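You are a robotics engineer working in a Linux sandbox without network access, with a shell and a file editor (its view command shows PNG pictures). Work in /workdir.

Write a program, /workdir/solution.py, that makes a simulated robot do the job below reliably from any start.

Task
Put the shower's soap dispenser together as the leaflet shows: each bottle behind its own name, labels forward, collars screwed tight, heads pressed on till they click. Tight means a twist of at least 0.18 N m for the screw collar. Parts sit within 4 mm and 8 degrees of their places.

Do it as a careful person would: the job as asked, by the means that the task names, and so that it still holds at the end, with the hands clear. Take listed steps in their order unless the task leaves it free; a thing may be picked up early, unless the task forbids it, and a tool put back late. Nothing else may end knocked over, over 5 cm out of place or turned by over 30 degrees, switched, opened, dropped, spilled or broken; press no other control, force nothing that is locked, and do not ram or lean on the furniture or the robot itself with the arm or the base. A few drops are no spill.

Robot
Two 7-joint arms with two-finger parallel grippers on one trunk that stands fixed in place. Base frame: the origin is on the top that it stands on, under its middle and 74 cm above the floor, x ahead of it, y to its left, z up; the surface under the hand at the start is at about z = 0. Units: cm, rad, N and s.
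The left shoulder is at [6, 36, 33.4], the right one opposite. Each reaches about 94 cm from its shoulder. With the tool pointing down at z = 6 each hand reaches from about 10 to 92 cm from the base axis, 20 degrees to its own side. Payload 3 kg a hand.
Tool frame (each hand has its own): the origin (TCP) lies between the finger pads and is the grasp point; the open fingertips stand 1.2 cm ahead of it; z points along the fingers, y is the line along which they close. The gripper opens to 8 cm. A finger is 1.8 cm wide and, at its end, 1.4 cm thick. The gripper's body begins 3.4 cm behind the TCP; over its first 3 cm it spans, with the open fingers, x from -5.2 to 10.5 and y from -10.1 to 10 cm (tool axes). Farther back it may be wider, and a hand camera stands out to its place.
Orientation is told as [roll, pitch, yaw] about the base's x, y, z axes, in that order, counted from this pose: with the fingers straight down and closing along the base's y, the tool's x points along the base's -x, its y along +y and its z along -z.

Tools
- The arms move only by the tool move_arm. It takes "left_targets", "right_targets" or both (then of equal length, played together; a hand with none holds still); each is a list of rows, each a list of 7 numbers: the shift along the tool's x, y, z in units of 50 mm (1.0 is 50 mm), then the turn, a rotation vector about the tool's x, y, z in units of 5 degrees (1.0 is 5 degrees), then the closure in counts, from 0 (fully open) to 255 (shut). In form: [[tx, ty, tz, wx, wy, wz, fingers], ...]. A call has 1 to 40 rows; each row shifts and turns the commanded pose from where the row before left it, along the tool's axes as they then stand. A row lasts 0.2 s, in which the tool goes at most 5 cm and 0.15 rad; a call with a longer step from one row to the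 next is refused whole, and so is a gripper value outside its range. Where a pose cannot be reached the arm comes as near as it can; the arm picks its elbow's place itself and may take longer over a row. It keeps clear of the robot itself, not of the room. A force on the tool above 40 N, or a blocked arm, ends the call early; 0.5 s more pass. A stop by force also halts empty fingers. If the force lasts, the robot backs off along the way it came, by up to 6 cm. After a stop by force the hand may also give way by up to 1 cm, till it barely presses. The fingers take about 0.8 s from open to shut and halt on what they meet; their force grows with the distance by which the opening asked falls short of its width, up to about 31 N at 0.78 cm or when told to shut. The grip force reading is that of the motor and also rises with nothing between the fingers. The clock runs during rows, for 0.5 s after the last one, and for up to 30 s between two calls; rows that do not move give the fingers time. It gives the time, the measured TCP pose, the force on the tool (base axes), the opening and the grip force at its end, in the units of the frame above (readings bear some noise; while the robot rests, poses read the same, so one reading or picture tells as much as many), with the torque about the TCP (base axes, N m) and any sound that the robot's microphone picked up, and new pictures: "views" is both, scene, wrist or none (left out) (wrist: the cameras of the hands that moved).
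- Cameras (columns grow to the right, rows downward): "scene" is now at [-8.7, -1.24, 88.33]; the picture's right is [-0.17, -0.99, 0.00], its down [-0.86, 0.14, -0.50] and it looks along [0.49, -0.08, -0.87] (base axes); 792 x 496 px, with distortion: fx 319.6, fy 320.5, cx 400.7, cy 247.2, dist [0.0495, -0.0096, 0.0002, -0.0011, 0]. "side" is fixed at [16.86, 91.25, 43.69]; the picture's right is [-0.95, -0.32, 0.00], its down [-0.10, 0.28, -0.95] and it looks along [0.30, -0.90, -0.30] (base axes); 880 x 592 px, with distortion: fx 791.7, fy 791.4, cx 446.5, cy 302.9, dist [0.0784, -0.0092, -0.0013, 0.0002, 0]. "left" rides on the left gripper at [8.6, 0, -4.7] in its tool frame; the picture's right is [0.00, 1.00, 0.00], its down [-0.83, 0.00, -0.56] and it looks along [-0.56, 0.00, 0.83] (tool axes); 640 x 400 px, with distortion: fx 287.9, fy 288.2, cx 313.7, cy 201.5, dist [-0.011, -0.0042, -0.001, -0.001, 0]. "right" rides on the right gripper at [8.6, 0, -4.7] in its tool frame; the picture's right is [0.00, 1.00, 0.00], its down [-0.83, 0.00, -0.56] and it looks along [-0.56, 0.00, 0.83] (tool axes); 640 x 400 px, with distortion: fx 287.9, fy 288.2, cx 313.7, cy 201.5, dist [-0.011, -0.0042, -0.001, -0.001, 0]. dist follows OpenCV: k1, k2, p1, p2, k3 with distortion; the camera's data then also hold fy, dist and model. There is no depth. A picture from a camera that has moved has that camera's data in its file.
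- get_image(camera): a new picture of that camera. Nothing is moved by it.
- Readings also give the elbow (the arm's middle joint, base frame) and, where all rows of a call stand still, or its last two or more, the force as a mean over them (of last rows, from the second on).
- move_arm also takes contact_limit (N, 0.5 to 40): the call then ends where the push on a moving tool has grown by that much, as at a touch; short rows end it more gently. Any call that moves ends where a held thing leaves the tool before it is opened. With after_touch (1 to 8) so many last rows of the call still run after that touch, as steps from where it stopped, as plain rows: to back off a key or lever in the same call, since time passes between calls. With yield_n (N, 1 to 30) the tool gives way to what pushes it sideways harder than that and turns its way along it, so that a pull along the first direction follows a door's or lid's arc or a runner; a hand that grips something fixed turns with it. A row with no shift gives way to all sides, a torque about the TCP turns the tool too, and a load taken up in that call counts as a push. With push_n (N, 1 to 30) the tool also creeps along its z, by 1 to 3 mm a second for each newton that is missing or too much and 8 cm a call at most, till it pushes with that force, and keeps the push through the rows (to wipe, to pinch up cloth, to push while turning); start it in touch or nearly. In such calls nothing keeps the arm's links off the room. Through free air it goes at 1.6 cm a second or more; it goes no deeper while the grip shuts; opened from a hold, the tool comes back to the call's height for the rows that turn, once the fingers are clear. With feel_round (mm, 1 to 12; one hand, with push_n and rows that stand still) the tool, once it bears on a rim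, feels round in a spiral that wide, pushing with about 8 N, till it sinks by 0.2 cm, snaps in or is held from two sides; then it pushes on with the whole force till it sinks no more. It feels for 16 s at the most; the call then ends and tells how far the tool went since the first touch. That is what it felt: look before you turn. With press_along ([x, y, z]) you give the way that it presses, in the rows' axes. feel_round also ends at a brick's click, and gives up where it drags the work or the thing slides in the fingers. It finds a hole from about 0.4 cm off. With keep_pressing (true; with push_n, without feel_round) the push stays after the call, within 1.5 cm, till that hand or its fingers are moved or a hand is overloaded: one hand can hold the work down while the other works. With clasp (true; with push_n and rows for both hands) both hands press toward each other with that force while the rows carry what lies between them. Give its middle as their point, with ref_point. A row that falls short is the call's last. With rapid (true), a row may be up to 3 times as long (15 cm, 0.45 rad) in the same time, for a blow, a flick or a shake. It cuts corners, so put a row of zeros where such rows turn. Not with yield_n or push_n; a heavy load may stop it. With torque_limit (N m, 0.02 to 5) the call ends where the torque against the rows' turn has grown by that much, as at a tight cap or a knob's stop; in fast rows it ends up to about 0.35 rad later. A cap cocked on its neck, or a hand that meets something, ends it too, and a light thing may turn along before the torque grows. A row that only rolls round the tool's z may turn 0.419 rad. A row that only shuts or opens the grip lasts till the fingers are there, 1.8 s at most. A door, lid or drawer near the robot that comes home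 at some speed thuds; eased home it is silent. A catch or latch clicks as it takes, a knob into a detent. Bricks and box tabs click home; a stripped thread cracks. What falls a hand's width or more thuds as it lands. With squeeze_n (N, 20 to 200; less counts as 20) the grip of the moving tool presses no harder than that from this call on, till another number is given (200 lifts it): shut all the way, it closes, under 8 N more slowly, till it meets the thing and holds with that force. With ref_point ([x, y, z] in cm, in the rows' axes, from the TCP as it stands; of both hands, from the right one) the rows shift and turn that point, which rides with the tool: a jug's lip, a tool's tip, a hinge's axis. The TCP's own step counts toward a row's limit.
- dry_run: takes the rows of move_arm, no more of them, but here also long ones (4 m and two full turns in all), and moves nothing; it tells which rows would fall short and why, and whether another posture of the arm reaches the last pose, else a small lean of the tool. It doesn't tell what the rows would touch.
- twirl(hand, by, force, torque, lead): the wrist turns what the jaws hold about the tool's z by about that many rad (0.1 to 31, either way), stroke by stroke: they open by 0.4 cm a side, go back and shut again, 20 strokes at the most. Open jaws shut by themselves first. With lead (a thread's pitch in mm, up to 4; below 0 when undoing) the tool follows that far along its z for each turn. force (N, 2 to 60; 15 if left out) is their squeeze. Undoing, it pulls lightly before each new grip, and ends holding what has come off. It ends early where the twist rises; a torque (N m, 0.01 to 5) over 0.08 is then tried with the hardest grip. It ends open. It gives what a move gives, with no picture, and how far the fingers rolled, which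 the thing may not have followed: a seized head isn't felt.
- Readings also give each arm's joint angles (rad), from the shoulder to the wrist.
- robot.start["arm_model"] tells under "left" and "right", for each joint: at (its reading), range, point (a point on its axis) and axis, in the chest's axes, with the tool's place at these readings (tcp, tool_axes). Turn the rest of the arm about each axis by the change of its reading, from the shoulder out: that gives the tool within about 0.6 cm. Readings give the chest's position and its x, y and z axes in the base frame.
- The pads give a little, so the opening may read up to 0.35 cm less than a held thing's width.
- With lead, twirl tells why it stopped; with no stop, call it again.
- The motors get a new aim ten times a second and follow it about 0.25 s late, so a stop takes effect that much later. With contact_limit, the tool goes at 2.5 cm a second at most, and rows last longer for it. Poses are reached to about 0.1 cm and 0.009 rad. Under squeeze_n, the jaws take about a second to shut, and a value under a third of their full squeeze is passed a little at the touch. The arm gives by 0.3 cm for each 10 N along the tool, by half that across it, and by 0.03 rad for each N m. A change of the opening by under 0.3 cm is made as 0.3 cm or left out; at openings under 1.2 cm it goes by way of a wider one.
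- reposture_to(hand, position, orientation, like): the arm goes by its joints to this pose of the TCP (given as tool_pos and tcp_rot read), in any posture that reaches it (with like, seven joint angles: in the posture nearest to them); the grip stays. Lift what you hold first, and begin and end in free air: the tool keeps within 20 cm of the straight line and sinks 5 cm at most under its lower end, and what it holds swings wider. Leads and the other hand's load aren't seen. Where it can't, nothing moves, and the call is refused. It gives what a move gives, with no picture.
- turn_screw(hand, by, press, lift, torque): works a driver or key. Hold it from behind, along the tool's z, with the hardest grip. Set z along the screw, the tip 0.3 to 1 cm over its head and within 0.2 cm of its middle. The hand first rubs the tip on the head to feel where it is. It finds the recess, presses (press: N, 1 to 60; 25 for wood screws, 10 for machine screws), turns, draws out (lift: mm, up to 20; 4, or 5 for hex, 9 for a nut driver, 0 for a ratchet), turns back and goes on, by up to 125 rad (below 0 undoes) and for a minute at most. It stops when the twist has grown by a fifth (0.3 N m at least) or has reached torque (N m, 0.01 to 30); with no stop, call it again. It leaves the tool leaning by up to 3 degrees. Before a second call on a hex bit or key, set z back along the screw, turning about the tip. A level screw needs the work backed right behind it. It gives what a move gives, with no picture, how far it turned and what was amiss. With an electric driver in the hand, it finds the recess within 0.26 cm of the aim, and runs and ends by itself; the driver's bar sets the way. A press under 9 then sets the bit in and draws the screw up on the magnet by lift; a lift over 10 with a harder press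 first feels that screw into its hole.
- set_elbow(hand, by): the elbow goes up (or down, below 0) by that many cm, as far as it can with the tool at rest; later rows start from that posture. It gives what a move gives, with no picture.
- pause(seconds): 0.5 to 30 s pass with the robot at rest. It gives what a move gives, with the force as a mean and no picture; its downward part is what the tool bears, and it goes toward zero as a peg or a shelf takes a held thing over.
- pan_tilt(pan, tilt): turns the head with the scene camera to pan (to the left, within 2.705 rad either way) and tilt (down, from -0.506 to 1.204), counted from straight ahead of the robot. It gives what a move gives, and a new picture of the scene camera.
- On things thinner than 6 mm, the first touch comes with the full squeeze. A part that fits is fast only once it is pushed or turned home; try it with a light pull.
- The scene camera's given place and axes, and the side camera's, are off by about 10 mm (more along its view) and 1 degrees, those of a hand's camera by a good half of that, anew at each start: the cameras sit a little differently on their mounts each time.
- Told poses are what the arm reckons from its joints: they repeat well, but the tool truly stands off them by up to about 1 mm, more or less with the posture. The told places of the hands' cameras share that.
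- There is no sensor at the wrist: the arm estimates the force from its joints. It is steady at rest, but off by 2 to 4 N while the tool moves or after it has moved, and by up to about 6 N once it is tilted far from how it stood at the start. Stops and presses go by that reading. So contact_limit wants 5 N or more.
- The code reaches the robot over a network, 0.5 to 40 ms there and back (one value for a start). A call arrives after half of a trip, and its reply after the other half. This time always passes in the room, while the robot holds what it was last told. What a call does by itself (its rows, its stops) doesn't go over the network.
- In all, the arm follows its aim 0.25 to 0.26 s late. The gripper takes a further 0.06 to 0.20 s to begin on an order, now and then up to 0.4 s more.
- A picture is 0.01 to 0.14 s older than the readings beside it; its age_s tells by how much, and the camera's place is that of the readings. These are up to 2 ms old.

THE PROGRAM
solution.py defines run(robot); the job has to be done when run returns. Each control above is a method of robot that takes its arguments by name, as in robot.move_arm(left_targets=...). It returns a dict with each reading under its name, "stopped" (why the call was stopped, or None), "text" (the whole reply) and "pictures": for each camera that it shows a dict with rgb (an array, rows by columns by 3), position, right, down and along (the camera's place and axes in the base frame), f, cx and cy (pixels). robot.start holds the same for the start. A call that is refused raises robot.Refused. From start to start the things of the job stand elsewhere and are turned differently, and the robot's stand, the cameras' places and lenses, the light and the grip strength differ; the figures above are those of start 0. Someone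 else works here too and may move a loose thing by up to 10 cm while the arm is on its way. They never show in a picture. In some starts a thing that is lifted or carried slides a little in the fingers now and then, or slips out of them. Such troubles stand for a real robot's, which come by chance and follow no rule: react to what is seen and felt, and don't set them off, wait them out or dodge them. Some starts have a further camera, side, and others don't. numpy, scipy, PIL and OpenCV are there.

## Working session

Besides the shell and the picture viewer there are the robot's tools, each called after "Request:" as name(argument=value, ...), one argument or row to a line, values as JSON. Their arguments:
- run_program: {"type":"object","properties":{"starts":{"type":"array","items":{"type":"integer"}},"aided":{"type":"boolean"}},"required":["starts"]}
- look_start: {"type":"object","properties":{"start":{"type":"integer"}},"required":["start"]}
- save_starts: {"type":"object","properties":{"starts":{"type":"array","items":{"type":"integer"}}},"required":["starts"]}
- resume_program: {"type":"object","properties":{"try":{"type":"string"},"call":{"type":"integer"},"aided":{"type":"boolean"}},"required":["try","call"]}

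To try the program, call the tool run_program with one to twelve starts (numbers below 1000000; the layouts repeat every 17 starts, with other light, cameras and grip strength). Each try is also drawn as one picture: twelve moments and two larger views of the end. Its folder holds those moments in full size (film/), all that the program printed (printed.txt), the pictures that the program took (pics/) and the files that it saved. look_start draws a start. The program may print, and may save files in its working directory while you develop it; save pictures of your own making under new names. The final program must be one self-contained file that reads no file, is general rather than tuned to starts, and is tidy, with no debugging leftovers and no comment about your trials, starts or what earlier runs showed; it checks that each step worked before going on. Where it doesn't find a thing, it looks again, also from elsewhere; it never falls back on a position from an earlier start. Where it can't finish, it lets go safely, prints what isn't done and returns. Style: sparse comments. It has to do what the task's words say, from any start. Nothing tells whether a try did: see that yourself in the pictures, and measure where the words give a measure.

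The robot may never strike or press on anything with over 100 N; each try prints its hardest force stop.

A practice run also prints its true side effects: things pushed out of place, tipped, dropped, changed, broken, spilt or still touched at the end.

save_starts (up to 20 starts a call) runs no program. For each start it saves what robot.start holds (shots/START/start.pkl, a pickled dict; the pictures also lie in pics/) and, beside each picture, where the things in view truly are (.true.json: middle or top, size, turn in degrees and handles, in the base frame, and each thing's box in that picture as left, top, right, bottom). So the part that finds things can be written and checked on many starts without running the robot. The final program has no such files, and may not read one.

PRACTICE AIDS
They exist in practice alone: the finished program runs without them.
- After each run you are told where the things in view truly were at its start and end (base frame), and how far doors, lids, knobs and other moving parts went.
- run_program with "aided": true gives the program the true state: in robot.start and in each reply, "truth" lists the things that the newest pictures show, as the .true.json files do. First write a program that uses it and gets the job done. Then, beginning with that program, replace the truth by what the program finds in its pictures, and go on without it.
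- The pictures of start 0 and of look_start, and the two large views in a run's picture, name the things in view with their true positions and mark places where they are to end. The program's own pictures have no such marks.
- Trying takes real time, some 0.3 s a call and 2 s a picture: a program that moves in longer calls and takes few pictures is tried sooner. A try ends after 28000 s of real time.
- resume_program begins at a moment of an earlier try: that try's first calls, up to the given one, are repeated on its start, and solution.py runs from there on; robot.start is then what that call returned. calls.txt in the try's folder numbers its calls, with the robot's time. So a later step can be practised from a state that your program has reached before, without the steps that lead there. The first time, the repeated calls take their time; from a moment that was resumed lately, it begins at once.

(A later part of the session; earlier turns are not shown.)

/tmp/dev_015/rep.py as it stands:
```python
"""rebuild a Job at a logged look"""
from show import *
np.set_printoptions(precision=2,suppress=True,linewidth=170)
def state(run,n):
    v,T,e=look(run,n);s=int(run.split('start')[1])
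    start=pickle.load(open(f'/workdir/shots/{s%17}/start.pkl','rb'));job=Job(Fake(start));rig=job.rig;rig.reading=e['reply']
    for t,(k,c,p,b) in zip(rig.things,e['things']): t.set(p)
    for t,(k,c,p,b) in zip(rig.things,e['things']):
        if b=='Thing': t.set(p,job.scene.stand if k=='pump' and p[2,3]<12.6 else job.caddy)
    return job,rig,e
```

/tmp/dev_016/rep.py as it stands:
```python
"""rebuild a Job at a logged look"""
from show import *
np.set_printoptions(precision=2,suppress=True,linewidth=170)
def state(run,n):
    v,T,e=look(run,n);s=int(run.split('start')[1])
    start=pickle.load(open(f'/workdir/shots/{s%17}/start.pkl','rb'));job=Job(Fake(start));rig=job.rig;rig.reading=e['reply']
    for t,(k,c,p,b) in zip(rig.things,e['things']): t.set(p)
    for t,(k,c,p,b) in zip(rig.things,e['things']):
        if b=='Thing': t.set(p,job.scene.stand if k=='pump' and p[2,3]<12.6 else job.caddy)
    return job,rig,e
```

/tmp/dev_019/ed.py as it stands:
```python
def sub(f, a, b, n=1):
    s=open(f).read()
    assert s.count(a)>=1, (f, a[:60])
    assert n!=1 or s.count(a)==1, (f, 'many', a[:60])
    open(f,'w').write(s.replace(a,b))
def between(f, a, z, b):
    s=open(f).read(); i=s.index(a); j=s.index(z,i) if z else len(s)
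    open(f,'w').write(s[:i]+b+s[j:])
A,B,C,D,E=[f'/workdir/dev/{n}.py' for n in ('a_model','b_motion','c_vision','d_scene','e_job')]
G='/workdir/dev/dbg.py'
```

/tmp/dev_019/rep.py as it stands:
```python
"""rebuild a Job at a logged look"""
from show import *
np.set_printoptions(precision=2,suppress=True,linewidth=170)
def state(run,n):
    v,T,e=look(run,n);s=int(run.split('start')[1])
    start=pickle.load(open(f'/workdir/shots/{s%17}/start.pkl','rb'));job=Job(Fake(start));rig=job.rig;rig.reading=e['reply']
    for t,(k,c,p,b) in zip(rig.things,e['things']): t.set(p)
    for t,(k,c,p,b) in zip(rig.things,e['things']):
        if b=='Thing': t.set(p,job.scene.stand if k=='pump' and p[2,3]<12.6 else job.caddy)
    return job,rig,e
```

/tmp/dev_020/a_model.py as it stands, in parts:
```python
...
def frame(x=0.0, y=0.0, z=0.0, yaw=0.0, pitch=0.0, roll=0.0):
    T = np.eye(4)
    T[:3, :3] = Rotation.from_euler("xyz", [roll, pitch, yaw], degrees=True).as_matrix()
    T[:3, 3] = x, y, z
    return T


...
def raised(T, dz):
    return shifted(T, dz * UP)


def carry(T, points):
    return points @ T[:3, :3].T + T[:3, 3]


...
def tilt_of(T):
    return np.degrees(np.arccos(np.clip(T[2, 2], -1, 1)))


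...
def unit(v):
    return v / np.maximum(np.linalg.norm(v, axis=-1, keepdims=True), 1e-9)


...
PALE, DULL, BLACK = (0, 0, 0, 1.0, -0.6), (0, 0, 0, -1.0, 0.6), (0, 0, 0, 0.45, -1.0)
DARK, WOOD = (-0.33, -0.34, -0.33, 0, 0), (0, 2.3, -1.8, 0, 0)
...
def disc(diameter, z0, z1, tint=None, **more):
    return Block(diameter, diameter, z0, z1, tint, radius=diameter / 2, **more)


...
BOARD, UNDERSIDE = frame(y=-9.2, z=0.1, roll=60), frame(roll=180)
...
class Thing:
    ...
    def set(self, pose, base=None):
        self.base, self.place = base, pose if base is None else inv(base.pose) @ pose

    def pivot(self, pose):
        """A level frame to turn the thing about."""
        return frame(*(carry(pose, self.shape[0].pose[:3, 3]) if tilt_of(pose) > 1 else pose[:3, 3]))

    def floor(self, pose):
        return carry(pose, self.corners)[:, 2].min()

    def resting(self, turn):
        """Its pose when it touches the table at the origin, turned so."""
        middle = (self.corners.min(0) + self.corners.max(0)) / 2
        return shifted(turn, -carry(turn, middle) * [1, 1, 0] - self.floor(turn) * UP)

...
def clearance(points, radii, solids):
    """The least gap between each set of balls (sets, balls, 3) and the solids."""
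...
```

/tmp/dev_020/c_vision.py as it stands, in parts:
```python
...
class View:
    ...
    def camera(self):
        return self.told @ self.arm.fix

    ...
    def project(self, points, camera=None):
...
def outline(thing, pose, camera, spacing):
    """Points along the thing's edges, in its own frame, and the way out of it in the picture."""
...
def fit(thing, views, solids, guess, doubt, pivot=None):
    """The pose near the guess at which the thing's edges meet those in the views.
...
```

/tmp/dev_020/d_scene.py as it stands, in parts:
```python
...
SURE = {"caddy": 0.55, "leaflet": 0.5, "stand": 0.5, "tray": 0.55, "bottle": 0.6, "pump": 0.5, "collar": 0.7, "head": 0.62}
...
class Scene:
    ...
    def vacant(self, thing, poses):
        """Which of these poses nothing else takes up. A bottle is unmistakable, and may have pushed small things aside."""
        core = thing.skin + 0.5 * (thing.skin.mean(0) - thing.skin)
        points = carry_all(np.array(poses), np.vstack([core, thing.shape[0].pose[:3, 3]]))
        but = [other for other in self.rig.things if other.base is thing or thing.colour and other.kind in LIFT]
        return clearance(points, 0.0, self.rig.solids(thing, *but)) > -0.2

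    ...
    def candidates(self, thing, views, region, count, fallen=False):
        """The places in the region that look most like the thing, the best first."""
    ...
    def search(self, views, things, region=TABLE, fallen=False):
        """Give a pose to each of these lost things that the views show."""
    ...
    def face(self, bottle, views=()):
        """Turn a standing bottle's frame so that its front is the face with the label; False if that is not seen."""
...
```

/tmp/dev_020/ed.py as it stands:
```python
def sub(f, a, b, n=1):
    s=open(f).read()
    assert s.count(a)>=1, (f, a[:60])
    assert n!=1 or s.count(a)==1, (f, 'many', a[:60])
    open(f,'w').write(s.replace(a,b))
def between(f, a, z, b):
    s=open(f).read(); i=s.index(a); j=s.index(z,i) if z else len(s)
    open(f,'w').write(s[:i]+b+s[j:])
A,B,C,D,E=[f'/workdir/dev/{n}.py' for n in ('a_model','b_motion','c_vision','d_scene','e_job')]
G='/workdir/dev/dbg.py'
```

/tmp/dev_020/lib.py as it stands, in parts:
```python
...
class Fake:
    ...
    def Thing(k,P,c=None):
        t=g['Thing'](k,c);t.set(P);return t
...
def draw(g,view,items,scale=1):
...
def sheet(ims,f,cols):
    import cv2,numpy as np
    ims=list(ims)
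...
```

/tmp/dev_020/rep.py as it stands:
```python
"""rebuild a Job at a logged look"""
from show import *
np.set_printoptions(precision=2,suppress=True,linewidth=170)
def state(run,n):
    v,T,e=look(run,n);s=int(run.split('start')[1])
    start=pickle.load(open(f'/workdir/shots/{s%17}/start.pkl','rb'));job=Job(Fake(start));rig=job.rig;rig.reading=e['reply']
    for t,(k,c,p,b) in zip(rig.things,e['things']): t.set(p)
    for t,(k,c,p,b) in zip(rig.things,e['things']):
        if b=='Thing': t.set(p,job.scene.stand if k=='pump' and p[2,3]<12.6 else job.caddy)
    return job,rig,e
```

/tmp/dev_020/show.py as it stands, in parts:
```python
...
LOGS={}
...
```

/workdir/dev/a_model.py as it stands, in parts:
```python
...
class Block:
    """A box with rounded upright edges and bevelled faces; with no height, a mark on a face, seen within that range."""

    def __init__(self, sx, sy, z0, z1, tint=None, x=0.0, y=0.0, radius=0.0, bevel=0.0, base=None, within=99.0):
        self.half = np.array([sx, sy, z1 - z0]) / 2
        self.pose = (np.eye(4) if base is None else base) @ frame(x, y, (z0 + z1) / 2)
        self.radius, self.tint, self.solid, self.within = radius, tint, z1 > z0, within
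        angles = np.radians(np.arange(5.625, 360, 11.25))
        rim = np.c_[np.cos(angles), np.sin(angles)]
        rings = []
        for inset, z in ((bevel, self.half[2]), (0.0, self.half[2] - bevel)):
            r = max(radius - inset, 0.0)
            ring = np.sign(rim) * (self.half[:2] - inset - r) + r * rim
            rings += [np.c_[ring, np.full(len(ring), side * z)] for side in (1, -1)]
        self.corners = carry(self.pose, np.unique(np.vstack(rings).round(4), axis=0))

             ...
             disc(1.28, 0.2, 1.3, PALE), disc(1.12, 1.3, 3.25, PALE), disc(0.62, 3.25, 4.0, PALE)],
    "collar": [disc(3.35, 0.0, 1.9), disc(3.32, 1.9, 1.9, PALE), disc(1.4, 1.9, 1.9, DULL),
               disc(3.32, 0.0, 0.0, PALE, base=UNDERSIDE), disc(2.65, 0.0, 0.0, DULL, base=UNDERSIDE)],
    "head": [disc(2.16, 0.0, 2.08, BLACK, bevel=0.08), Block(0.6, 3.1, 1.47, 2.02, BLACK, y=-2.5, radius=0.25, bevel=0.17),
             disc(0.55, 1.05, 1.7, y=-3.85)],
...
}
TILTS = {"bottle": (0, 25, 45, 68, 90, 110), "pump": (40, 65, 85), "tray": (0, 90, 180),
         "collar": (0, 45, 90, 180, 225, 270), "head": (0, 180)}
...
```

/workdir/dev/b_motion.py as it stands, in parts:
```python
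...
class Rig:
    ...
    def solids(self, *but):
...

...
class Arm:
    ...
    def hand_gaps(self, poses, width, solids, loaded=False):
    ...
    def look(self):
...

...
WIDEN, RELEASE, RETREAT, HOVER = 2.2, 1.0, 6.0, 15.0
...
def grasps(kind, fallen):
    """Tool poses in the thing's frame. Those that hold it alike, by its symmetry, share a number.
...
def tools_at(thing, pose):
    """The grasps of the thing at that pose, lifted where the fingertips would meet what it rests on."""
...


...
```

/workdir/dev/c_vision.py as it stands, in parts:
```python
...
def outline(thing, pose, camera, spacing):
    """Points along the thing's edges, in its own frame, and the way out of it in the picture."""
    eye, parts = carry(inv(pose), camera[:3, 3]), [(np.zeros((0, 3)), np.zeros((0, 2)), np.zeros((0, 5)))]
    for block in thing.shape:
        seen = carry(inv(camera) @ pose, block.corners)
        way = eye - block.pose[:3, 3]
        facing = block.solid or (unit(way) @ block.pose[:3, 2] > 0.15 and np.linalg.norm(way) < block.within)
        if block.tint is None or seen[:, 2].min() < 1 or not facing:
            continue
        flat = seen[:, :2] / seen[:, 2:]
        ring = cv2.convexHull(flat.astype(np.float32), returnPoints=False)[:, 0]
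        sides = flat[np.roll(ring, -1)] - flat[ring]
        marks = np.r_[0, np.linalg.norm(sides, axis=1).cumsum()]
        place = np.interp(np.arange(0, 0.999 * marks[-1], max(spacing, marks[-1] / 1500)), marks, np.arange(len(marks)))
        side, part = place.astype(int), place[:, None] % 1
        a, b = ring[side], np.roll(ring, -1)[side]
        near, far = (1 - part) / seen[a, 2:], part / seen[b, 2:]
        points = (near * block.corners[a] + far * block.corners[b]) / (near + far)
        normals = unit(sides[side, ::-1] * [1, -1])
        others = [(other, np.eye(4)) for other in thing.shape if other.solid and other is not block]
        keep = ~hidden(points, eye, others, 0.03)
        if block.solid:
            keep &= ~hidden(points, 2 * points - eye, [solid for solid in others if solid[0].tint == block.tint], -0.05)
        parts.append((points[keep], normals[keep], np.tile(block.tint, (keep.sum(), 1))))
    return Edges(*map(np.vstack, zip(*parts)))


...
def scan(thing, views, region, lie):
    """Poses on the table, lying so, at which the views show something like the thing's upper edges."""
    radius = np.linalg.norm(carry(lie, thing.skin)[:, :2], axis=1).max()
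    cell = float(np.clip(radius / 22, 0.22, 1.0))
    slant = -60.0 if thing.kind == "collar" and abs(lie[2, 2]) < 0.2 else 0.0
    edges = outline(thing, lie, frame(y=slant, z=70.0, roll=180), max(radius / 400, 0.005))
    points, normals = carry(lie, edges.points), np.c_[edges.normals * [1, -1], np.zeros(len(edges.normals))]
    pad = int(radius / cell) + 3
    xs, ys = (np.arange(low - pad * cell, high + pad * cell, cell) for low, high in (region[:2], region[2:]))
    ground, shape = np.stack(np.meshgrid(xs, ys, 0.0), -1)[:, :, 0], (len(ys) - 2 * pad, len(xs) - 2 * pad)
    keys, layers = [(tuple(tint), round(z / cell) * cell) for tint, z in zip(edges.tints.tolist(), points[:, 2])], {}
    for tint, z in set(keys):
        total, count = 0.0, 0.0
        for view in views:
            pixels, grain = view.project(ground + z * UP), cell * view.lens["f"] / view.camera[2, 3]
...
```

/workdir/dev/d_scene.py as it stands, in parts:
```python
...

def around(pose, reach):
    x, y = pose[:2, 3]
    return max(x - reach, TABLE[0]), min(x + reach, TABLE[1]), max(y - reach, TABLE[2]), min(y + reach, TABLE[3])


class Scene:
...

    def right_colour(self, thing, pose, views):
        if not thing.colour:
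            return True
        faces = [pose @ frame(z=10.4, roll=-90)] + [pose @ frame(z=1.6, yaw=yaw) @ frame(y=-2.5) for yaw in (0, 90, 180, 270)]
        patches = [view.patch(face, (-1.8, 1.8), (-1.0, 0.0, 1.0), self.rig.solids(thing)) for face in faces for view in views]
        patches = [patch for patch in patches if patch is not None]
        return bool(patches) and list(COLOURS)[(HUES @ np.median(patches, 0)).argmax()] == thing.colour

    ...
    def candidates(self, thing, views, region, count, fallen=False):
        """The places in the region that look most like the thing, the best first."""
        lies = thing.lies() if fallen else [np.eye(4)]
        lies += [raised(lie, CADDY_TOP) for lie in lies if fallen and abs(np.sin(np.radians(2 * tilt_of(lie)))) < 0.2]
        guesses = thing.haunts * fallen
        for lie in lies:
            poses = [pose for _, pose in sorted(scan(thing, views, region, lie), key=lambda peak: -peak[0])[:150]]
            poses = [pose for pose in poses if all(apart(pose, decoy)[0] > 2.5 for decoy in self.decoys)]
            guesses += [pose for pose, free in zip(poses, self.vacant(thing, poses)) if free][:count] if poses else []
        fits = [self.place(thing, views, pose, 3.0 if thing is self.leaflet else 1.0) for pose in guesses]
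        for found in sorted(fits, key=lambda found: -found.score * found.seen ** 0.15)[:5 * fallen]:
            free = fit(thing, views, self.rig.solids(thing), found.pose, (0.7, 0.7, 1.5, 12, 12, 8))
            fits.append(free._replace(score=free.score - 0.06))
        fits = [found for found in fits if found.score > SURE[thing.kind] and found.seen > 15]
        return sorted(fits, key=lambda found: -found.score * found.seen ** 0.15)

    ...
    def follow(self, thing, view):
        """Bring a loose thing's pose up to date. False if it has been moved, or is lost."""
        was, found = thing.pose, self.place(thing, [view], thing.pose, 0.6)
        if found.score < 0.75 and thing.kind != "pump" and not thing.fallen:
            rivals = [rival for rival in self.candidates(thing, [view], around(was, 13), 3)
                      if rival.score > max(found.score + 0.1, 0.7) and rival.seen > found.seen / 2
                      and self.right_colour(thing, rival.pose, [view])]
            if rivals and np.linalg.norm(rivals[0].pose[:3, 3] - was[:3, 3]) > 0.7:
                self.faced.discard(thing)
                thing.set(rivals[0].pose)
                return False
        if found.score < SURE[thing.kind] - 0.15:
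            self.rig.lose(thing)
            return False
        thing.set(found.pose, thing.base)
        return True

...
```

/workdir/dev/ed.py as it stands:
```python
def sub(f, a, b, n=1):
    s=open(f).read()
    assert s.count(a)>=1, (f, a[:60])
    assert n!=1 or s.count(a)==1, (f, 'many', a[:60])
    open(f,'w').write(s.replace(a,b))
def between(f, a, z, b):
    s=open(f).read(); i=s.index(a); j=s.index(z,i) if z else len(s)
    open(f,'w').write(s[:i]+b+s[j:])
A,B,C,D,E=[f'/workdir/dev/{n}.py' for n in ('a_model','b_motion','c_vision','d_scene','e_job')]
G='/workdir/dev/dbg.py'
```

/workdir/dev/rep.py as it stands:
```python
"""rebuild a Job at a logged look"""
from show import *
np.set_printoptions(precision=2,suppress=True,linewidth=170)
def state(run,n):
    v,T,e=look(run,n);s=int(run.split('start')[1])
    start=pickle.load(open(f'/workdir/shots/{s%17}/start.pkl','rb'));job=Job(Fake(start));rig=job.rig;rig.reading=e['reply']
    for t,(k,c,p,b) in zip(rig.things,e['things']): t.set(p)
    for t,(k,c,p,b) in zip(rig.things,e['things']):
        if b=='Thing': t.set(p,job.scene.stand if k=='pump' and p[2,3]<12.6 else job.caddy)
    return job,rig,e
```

View /workdir/v/a.png

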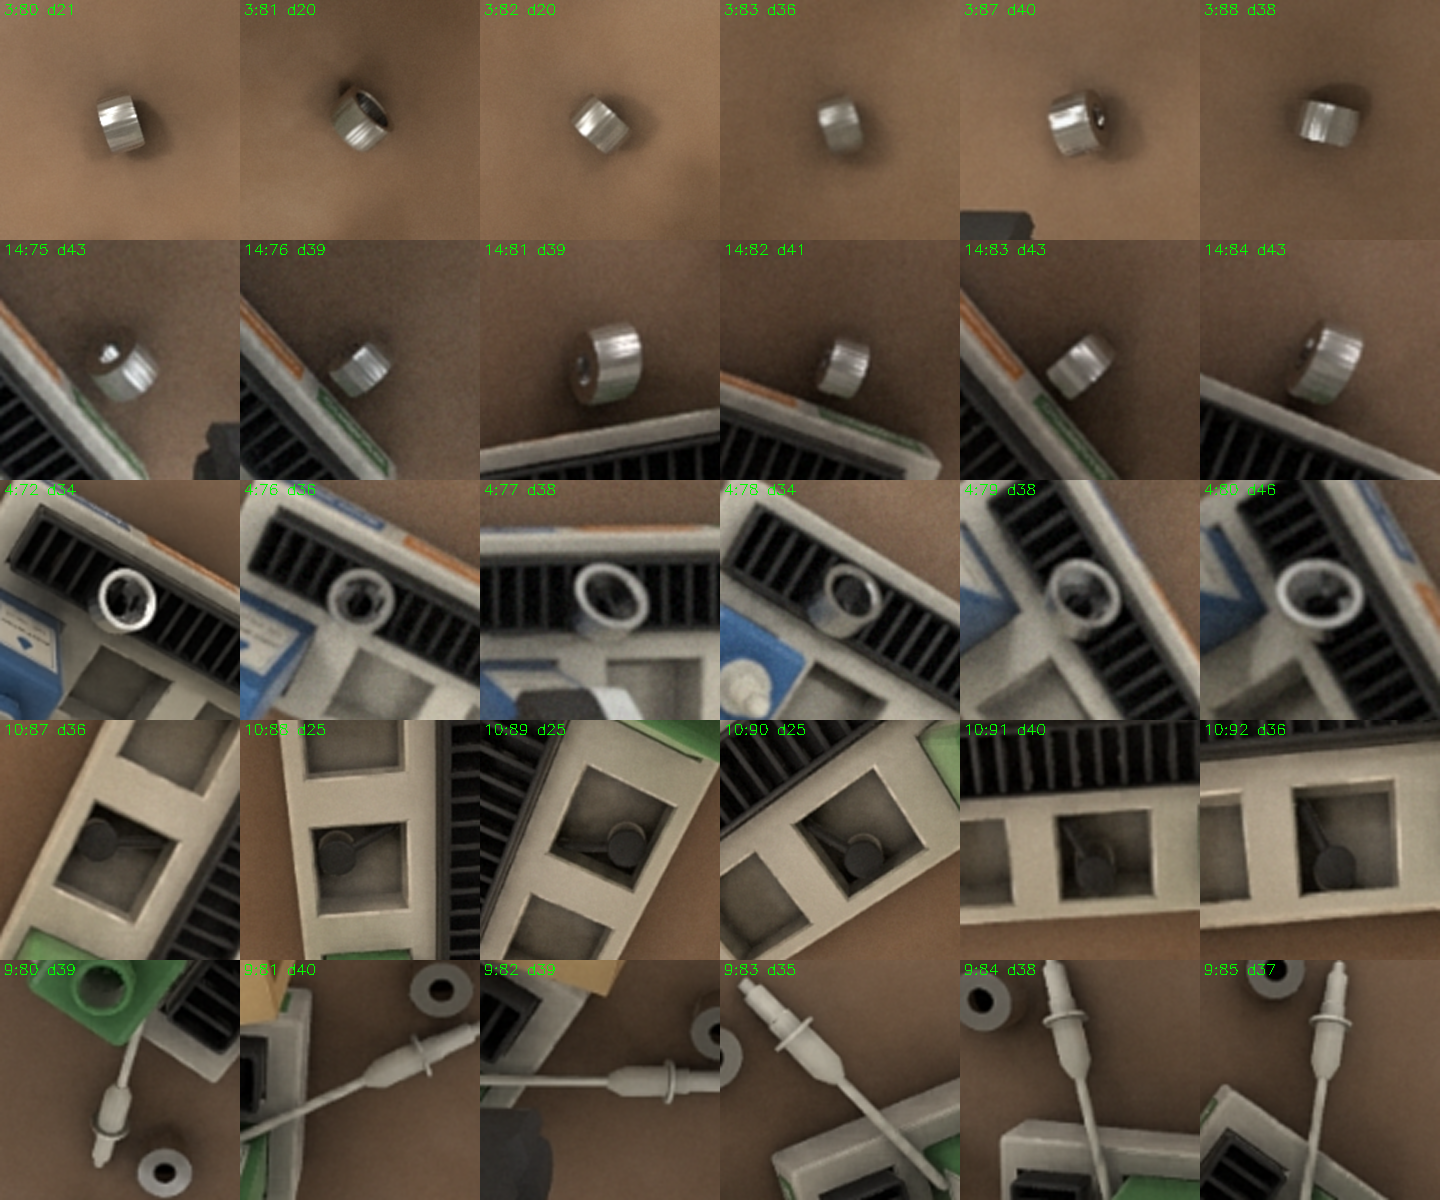

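```bash
cd /workdir && for f in runs/01[569]_*/log.txt runs/020_*/log.txt; do awk -v f=$f '/> take/{t=$0} /DROP/{d=NR} /> lose/{l=$0} /left the tool/{s=$0} /slipped out/{if(NR-d>4||d==0){sub(/cost.*at/,"",t); print substr(f,6,11), substr(t,1,75), "|", l}}' $f; done | cut -c1-170
cd dev; cat > t41.py <<'E'
from rep import *
import time
def why(run,n,kind,near):
    job,rig,e=state(run,n);th=min([t for t in rig.things if t.kind==kind],key=lambda t:99 if t.pose is None else np.linalg.norm(t.pose[:2,3]-near))
    return job,rig,th
for run,kind,c,pose in (('020_start7','collar',312,frame(39.3,-5.7,1.9,roll=180)),('020_start12','bottle',106,None)):
    look(run,0);n=[i for i,e in enumerate(LOGS[run]) if e['call']>=c][0];job,rig,e=state(run,n)
    if pose is None:
        pose=[p for k,cc,p,b in e['things'] if cc=='green'][0];th=job.scene.bottles['green']
        if pose is None:
            v=[look(run,i)[0] for i in range(n-3,n)];job.scene.search(v,[th],(35,52,-12,5),True);pose=th.pose
    else: th=job.scene.collars[0]
    th.set(pose);print(run,pose.round(2));g=grasps(kind,True);tools=tools_at(th,pose);ok=tools[:,2,2]<-.45;arm=rig.arms[0]
    for name,sol in [('self',th.solids())]+[(t.name,t.solids()) for t in rig.things if t is not th]+[('all',rig.solids())]:
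        gap=np.min([arm.hand_gaps(raised(tools[ok],z),g.widths[0]+WIDEN,sol) for z in (0,3.5,7)],0)
        if (gap>.2).mean()<.99 : print('  ',name,(gap>.2).sum(),'of',ok.sum(),'best',gap.max().round(2)) if name in('self','all') or (gap>.2).sum()<base else 0
        if name=='self': base=(gap>.2).sum()
E
python t41.py
```

```text
015_start11 [ 112.2 c57] > take green bottle right  [45.  18.8  0. ] lean 0 final True | [ 138.7 c73] > lose green bottle [44.7 18.8  7.1]
015_start11 [ 220.4 c132] > take blue bottle right  [51.3 -1.3  0. ] lean 0 final True | [ 237.0 c146] > lose blue bottle [51.  -1.   7.8]
015_start2/ [ 121.6 c56] > take green bottle right  [44.5 18.5  0. ] lean 0 final True | [ 150.5 c73] > lose green bottle [44.2 18.  25.4]
015_start5/ [ 105.4 c53] > take green bottle right  [40.5 26.1  0. ] lean 0 final True | [ 131.4 c69] > lose green bottle [40.3 25.8  7. ]
015_start5/ [ 176.7 c102] > take orange bottle right  [22.8  7.5  0. ] lean 0 final Tru | [ 191.8 c115] > lose orange bottle [22.6  7.5  6.5]
016_start13 [ 215.6 c123] > take blue bottle right  [40.3 17.3  0. ] lean 0 final True | [ 232.9 c136] > lose blue bottle [40.2 17.2  5.5]
016_start16 [ 537.3 c282] > take collar right  [ 42.7 -23.3   0. ] lean 0 final True | [ 555.6 c296] > lose collar [ 42.7 -23.3  16.1]
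019_start5/ [1149.6 c593] > take head right  [37.2  3.6  0. ] lean 0 tilt 0 rel 0 w 2.1 | [1183.5 c611] > lose head [41.7 -3.4 16. ]
020_start3/ [ 187.0 c97] > take orange bottle left  [29.  12.9  2.5] lean 27 tilt 90 re | [ 217.6 c111] > lose orange bottle [28.8 13.   9.5]
020_start3/ [ 480.1 c265] > take collar left  [18.2  1.   1.9] lean 18 tilt 180 rel 162 | [ 509.6 c279] > lose collar [18.1  1.1 14.3]
020_start7 [[ 1.   0.   0.  39.3]
 [ 0.  -1.  -0.  -5.7]
 [ 0.   0.  -1.   1.9]
 [ 0.   0.   0.   1. ]]
   self 192 of 360 best 1.1
   caddy 64 of 360 best 1.8
   stand 0 of 360 best -0.18
   tray 179 of 360 best 1.8
   pump 73 of 360 best 1.8
   collar 190 of 360 best 1.8
   all 0 of 360 best -0.18
020_start12 [[ 1.    0.02  0.04 43.11]
 [ 0.04 -0.42 -0.9   1.47]
 [-0.    0.91 -0.42  6.68]
 [ 0.    0.    0.    1.  ]]
   self 22 of 84 best 1.0
   stand 6 of 84 best 0.61
   pump 19 of 84 best 3.95
   all 0 of 84 best 0.12
```

```bash
cd /workdir/dev && python - <<'E'
from ed import *
sub(A,'''    """A box with rounded upright edges and bevelled faces; with no height, a mark on a face, seen within that range."""

    def __init__(self, sx, sy, z0, z1, tint=None, x=0.0, y=0.0, radius=0.0, bevel=0.0, base=None, within=99.0):
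''','''    """A box with rounded upright edges and bevelled faces, or with no height a mark on a face.

    It shows only within that range, and if lying is given, only when the thing does or does not lie on its side."""

    def __init__(self, sx, sy, z0, z1, tint=None, x=0.0, y=0.0, radius=0.0, bevel=0.0, base=None, within=99.0, lying=None):
''')
sub(A,"self.radius, self.tint, self.solid, self.within = radius, tint, z1 > z0, within","self.radius, self.tint, self.solid, self.within, self.lying = radius, tint, z1 > z0, within, lying")
sub(A,'''    "collar": [disc(3.35, 0.0, 1.9), disc(3.32, 1.9, 1.9, PALE), disc(1.4, 1.9, 1.9, DULL),
               disc(3.32, 0.0, 0.0, PALE, base=UNDERSIDE), disc(2.65, 0.0, 0.0, DULL, base=UNDERSIDE)],
''','''    "collar": [disc(3.35, 0.0, 1.9, PALE, lying=True), disc(3.32, 1.9, 1.9, PALE, lying=False),
               disc(1.4, 1.9, 1.9, DULL, lying=False), disc(3.32, 0.0, 0.0, PALE, base=UNDERSIDE, lying=False),
               disc(2.65, 0.0, 0.0, DULL, base=UNDERSIDE, lying=False), disc(2.65, 0.0, 0.0, DARK, base=UNDERSIDE, lying=True)],
''')
sub(A,'"pump": (40, 65, 85)','"pump": (40, 65, 85, 105)')
sub(C,'''        if block.tint is None or seen[:, 2].min() < 1 or not facing:
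''','''        if block.tint is None or seen[:, 2].min() < 1 or not facing or block.lying == (abs(pose[2, 2]) > 0.45):
''')
sub(C,'''    slant = -60.0 if thing.kind == "collar" and abs(lie[2, 2]) < 0.2 else 0.0
    edges = outline(thing, lie, frame(y=slant, z=70.0, roll=180), max(radius / 400, 0.005))
''','''    edges = outline(thing, lie, frame(z=70.0, roll=180), max(radius / 400, 0.005))
''')
sub(D,'''        fits = [found for found in fits if found.score > SURE[thing.kind] and found.seen > 15]
''','''        fits = [found for found in fits if found.score > sure(thing, found.pose) and found.seen > 15 and self.borne(thing, found.pose)]
''')
sub(D,'''    def right_colour(''','''    def borne(self, thing, pose):
        """Whether the thing would stay at that pose: flat on the table, or in touch with something."""
        flat = abs(np.sin(np.radians(2 * tilt_of(pose)))) < 0.45 and abs(thing.floor(pose)) < 0.6
        return flat or clearance(carry(pose, thing.skin)[None], 0.0, self.rig.solids(thing))[0] < 0.8

    def right_colour(''')
sub(D,'''def around(pose''','''def sure(thing, pose):
    return SURE[thing.kind] - 0.2 * (thing.kind == "collar" and abs(pose[2, 2]) < 0.45)


def around(pose''')
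sub(D,"if found.score < SURE[thing.kind] - 0.15:","if found.score < sure(thing, was) - 0.15:")
E
cat > t42.py <<'E'
"""offline search for a lost thing: t42 run kind x,y views..."""
from rep import *
import time
def go(run,kind,p,groups,reach=8):
    for ns in groups:
        job,rig,e=state(run,ns[0]);sc=job.scene;th=[t for t in rig.things if t.kind==kind and t.pose is None] or [min([t for t in rig.things if t.kind==kind],key=lambda t:np.linalg.norm(t.pose[:2,3]-p))]
        th=th[0];th.set(None);V=[look(run,n)[0] for n in ns];t0=time.time()
        c=sc.candidates(th,V,around(frame(*p),reach),3,True)
        print(run,ns,f'{time.time()-t0:.0f}s',[(th.pivot(f.pose)[:3,3].round(1).tolist(),round(tilt_of(f.pose)),round(np.degrees(np.arctan2(f.pose[1,2],f.pose[0,2]))),round(f.score,2),f.seen) for f in c if sc.vacant(th,[f.pose])[0]][:5])
    return sc,th,V,c
if __name__=='__main__':
    go('020_start3','collar',(25.6,23.5),[(80,81,82),(83,),(87,88)])
    go('020_start14','collar',(31.1,5.1),[(75,76),(81,82,83)],25)
    go('020_start4','collar',(36.4,-18.5),[(72,),(76,77,78)],25)
    go('020_start9','pump',(39.5,2.5),[(80,),(81,82),(83,84,85)],25)
E
python t42.py
```

```text
020_start3 (80, 81, 82) 3s [([25.8, 23.5, 1.7], 90, 105, np.float64(0.51), 172), ([25.9, 23.5, 1.8], 91, 106, np.float64(0.5), 174)]
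020_start3 (83,) 1s [([25.4, 23.3, 1.7], 90, -75, np.float64(0.64), 27), ([25.4, 23.3, 1.7], 90, 105, np.float64(0.64), 27), ([25.4, 23.3, 1.7], 90, -74, np.float64(0.61), 27), ([25.4, 23.3, 1.7], 90, 106, np.float64(0.61), 27)]
020_start3 (87, 88) 2s []
020_start14 (75, 76) 3s []
020_start14 (81, 82, 83) 4s [([31.2, 5.2, 1.7], 90, -81, np.float64(0.74), 85), ([31.2, 5.2, 1.7], 91, -81, np.float64(0.69), 85), ([31.2, 5.2, 1.7], 90, 98, np.float64(0.65), 117), ([31.2, 5.2, 1.8], 90, 99, np.float64(0.6), 117)]
020_start4 (72,) 1s [([34.1, -26.3, 5.1], 95, -90, np.float64(0.56), 30), ([34.1, -26.3, 5.1], 85, 90, np.float64(0.56), 30), ([34.1, -26.2, 5.3], 90, -90, np.float64(0.51), 30), ([34.1, -26.2, 5.3], 90, 90, np.float64(0.51), 30)]
020_start4 (76, 77, 78) 4s []
020_start9 (80,) 2s [([42.4, 3.3, 3.2], 105, -164, np.float64(0.82), 47), ([42.4, 3.3, 3.2], 107, -164, np.float64(0.81), 44), ([36.2, -12.4, 3.2], 40, 52, np.float64(0.73), 23), ([35.5, -11.8, 3.2], 40, 42, np.float64(0.71), 23), ([36.2, -12.4, 3.2], 40, 52, np.float64(0.69), 23)]
020_start9 (81, 82) 3s [([42.6, 3.9, 3.2], 105, -161, np.float64(0.87), 147), ([42.7, 3.9, 3.2], 106, -162, np.float64(0.84), 142), ([42.4, 5.9, 0.6], 85, -147, np.float64(0.82), 116), ([42.3, 5.8, 0.6], 86, -148, np.float64(0.79), 117), ([41.4, 4.3, 1.8], 67, -133, np.float64(0.71), 110)]
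020_start9 (83, 84, 85) 4s [([42.3, 3.3, 3.7], 107, -164, np.float64(0.64), 282), ([42.2, 3.3, 3.2], 105, -163, np.float64(0.56), 277), ([63.6, -4.0, 4.2], 85, 174, np.float64(0.62), 77), ([61.2, -3.8, 4.2], 85, 174, np.float64(0.59), 100), ([59.0, -3.5, 4.2], 85, 174, np.float64(0.52), 128)]
```

```bash
cd /workdir/dev && cat > t43.py <<'E'
from t42 import *
def crop(v,th,pose,sol=(),size=300,half=4):
    p=th.pivot(pose)[:3,3];px=v.project(p);d=np.linalg.norm(v.camera[:3,3]-p);sc=6
    w=int(288*half/d*sc);im=cv2.copyMakeBorder(draw(globals(),v,[(th,pose,list(sol))],sc),900,900,900,900,cv2.BORDER_CONSTANT);x,y=(px*sc).astype(int)+900
    return cv2.resize(im[y-w:y+w,x-w:x+w],(size,size),interpolation=cv2.INTER_AREA)
if __name__=='__main__':
  ims=[];th=Thing('collar')
  for run,c,yaw,ns in (('020_start3',(25.7,23.5),105,(80,81,82,87,88)),('020_start14',(31.2,5.2),-81,(75,76,81,82,83))):
    pose=frame(*c,0,yaw+90)@th.resting(frame(roll=90));V=[look(run,n)[0] for n in ns]
    f=fit(th,V,[],pose,(.5,.5,0,0,0,8));print(f.score,[round(fit(th,[v],[],f.pose,(.2,.2,0,0,0,2)).score,2) for v in V]);ims+=[crop(v,th,f.pose) for v in V]
  sheet(ims,'/workdir/v/a.png',5)
E
python t43.py
```

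```text
0.5012340982457529 [np.float64(0.66), np.float64(0.59), np.float64(0.59), np.float64(0.31), np.float64(0.69)]
0.6328668659276775 [np.float64(0.4), np.float64(0.52), np.float64(0.73), np.float64(0.62), np.float64(0.92)]
```

View /workdir/v/a.png

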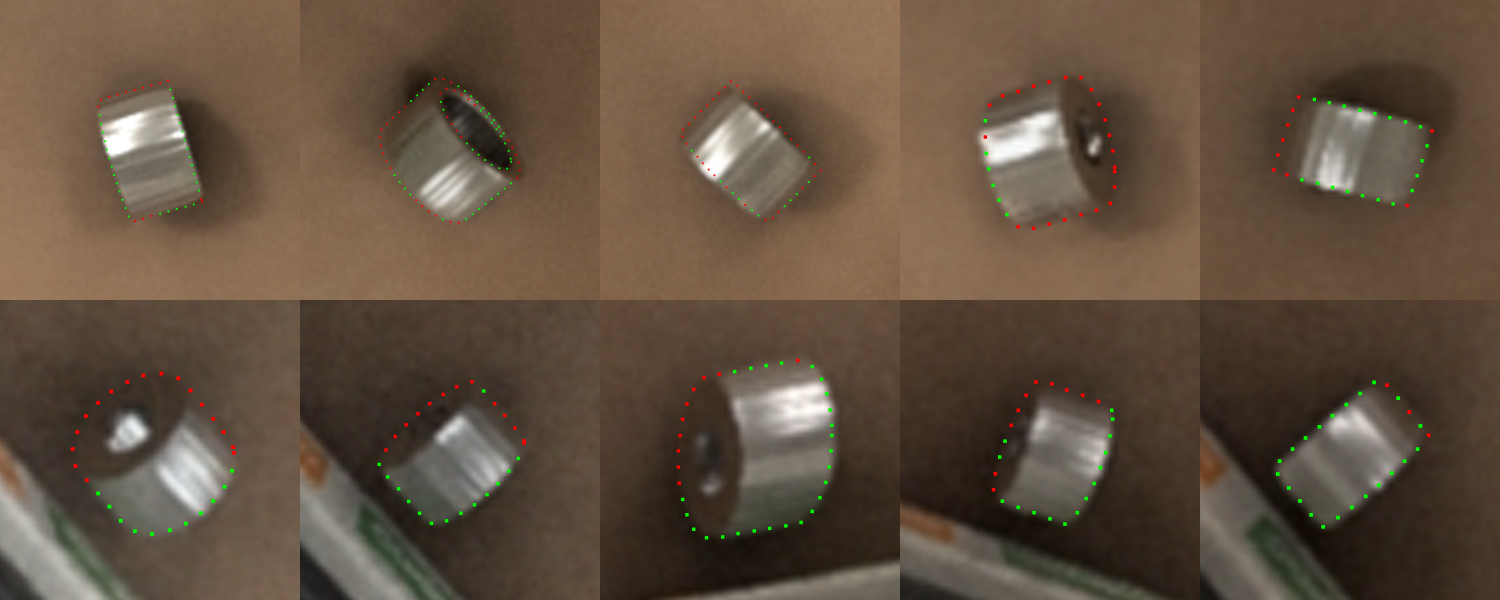

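```bash
cd /workdir/dev && python - <<'E'
from ed import *
sub(C,'''        normals = unit(sides[side, ::-1] * [1, -1])
''','''        normals = unit(sides[side, ::-1] * [1, -1])
        if block.lying and block.solid:  # the near face mirrors the table, and only the band round it stands out
            points[np.abs(points[:, 2] - np.clip(eye[2], 0, 2 * block.half[2])) < 1e-3, :2] *= -1
''')
E
python t43.py; python t42.py 2>&1 | sed 's/np.float64//g' | head -7
```

```text
0.5659497536299793 [np.float64(0.66), np.float64(0.58), np.float64(0.56), np.float64(0.6), np.float64(0.69)]
0.8094146866625531 [np.float64(0.68), np.float64(0.74), np.float64(0.9), np.float64(0.82), np.float64(0.89)]
020_start3 (80, 81, 82) 3s [([25.8, 23.5, 1.7], 90, 105, (0.53), 172), ([25.8, 23.4, 1.7], 90, -75, (0.54), 144), ([25.7, 23.4, 1.6], 90, -74, (0.51), 144)]
020_start3 (83,) 1s [([25.4, 23.3, 1.7], 90, -75, (0.64), 27), ([25.4, 23.3, 1.7], 90, 105, (0.64), 27), ([25.4, 23.3, 1.7], 90, -74, (0.61), 27), ([25.4, 23.3, 1.7], 90, 106, (0.61), 27)]
020_start3 (87, 88) 2s [([25.6, 23.5, 1.7], 90, 106, (0.66), 57), ([25.6, 23.4, 1.7], 90, -75, (0.62), 72), ([25.5, 23.4, 1.8], 91, 106, (0.6), 57), ([25.5, 23.5, 1.8], 90, -74, (0.58), 72)]
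020_start14 (75, 76) 3s [([31.3, 5.1, 1.7], 90, -82, (0.73), 55), ([31.3, 5.1, 1.7], 90, -81, (0.67), 55), ([31.3, 5.1, 1.7], 90, 98, (0.59), 85), ([31.3, 5.1, 1.7], 90, 98, (0.53), 85)]
020_start14 (81, 82, 83) 4s [([31.2, 5.1, 1.7], 90, -81, (0.86), 85), ([31.2, 5.1, 1.7], 90, -80, (0.81), 85), ([31.2, 5.2, 1.7], 90, 99, (0.73), 117), ([31.2, 5.1, 1.8], 90, 100, (0.68), 117)]
020_start4 (72,) 1s [([34.1, -26.3, 5.3], 90, -90, (0.58), 30), ([34.1, -26.3, 5.3], 90, 90, (0.58), 30), ([34.1, -26.3, 5.1], 90, -91, (0.55), 30), ([34.1, -26.3, 5.1], 90, 89, (0.55), 30)]
020_start4 (76, 77, 78) 3s []
```

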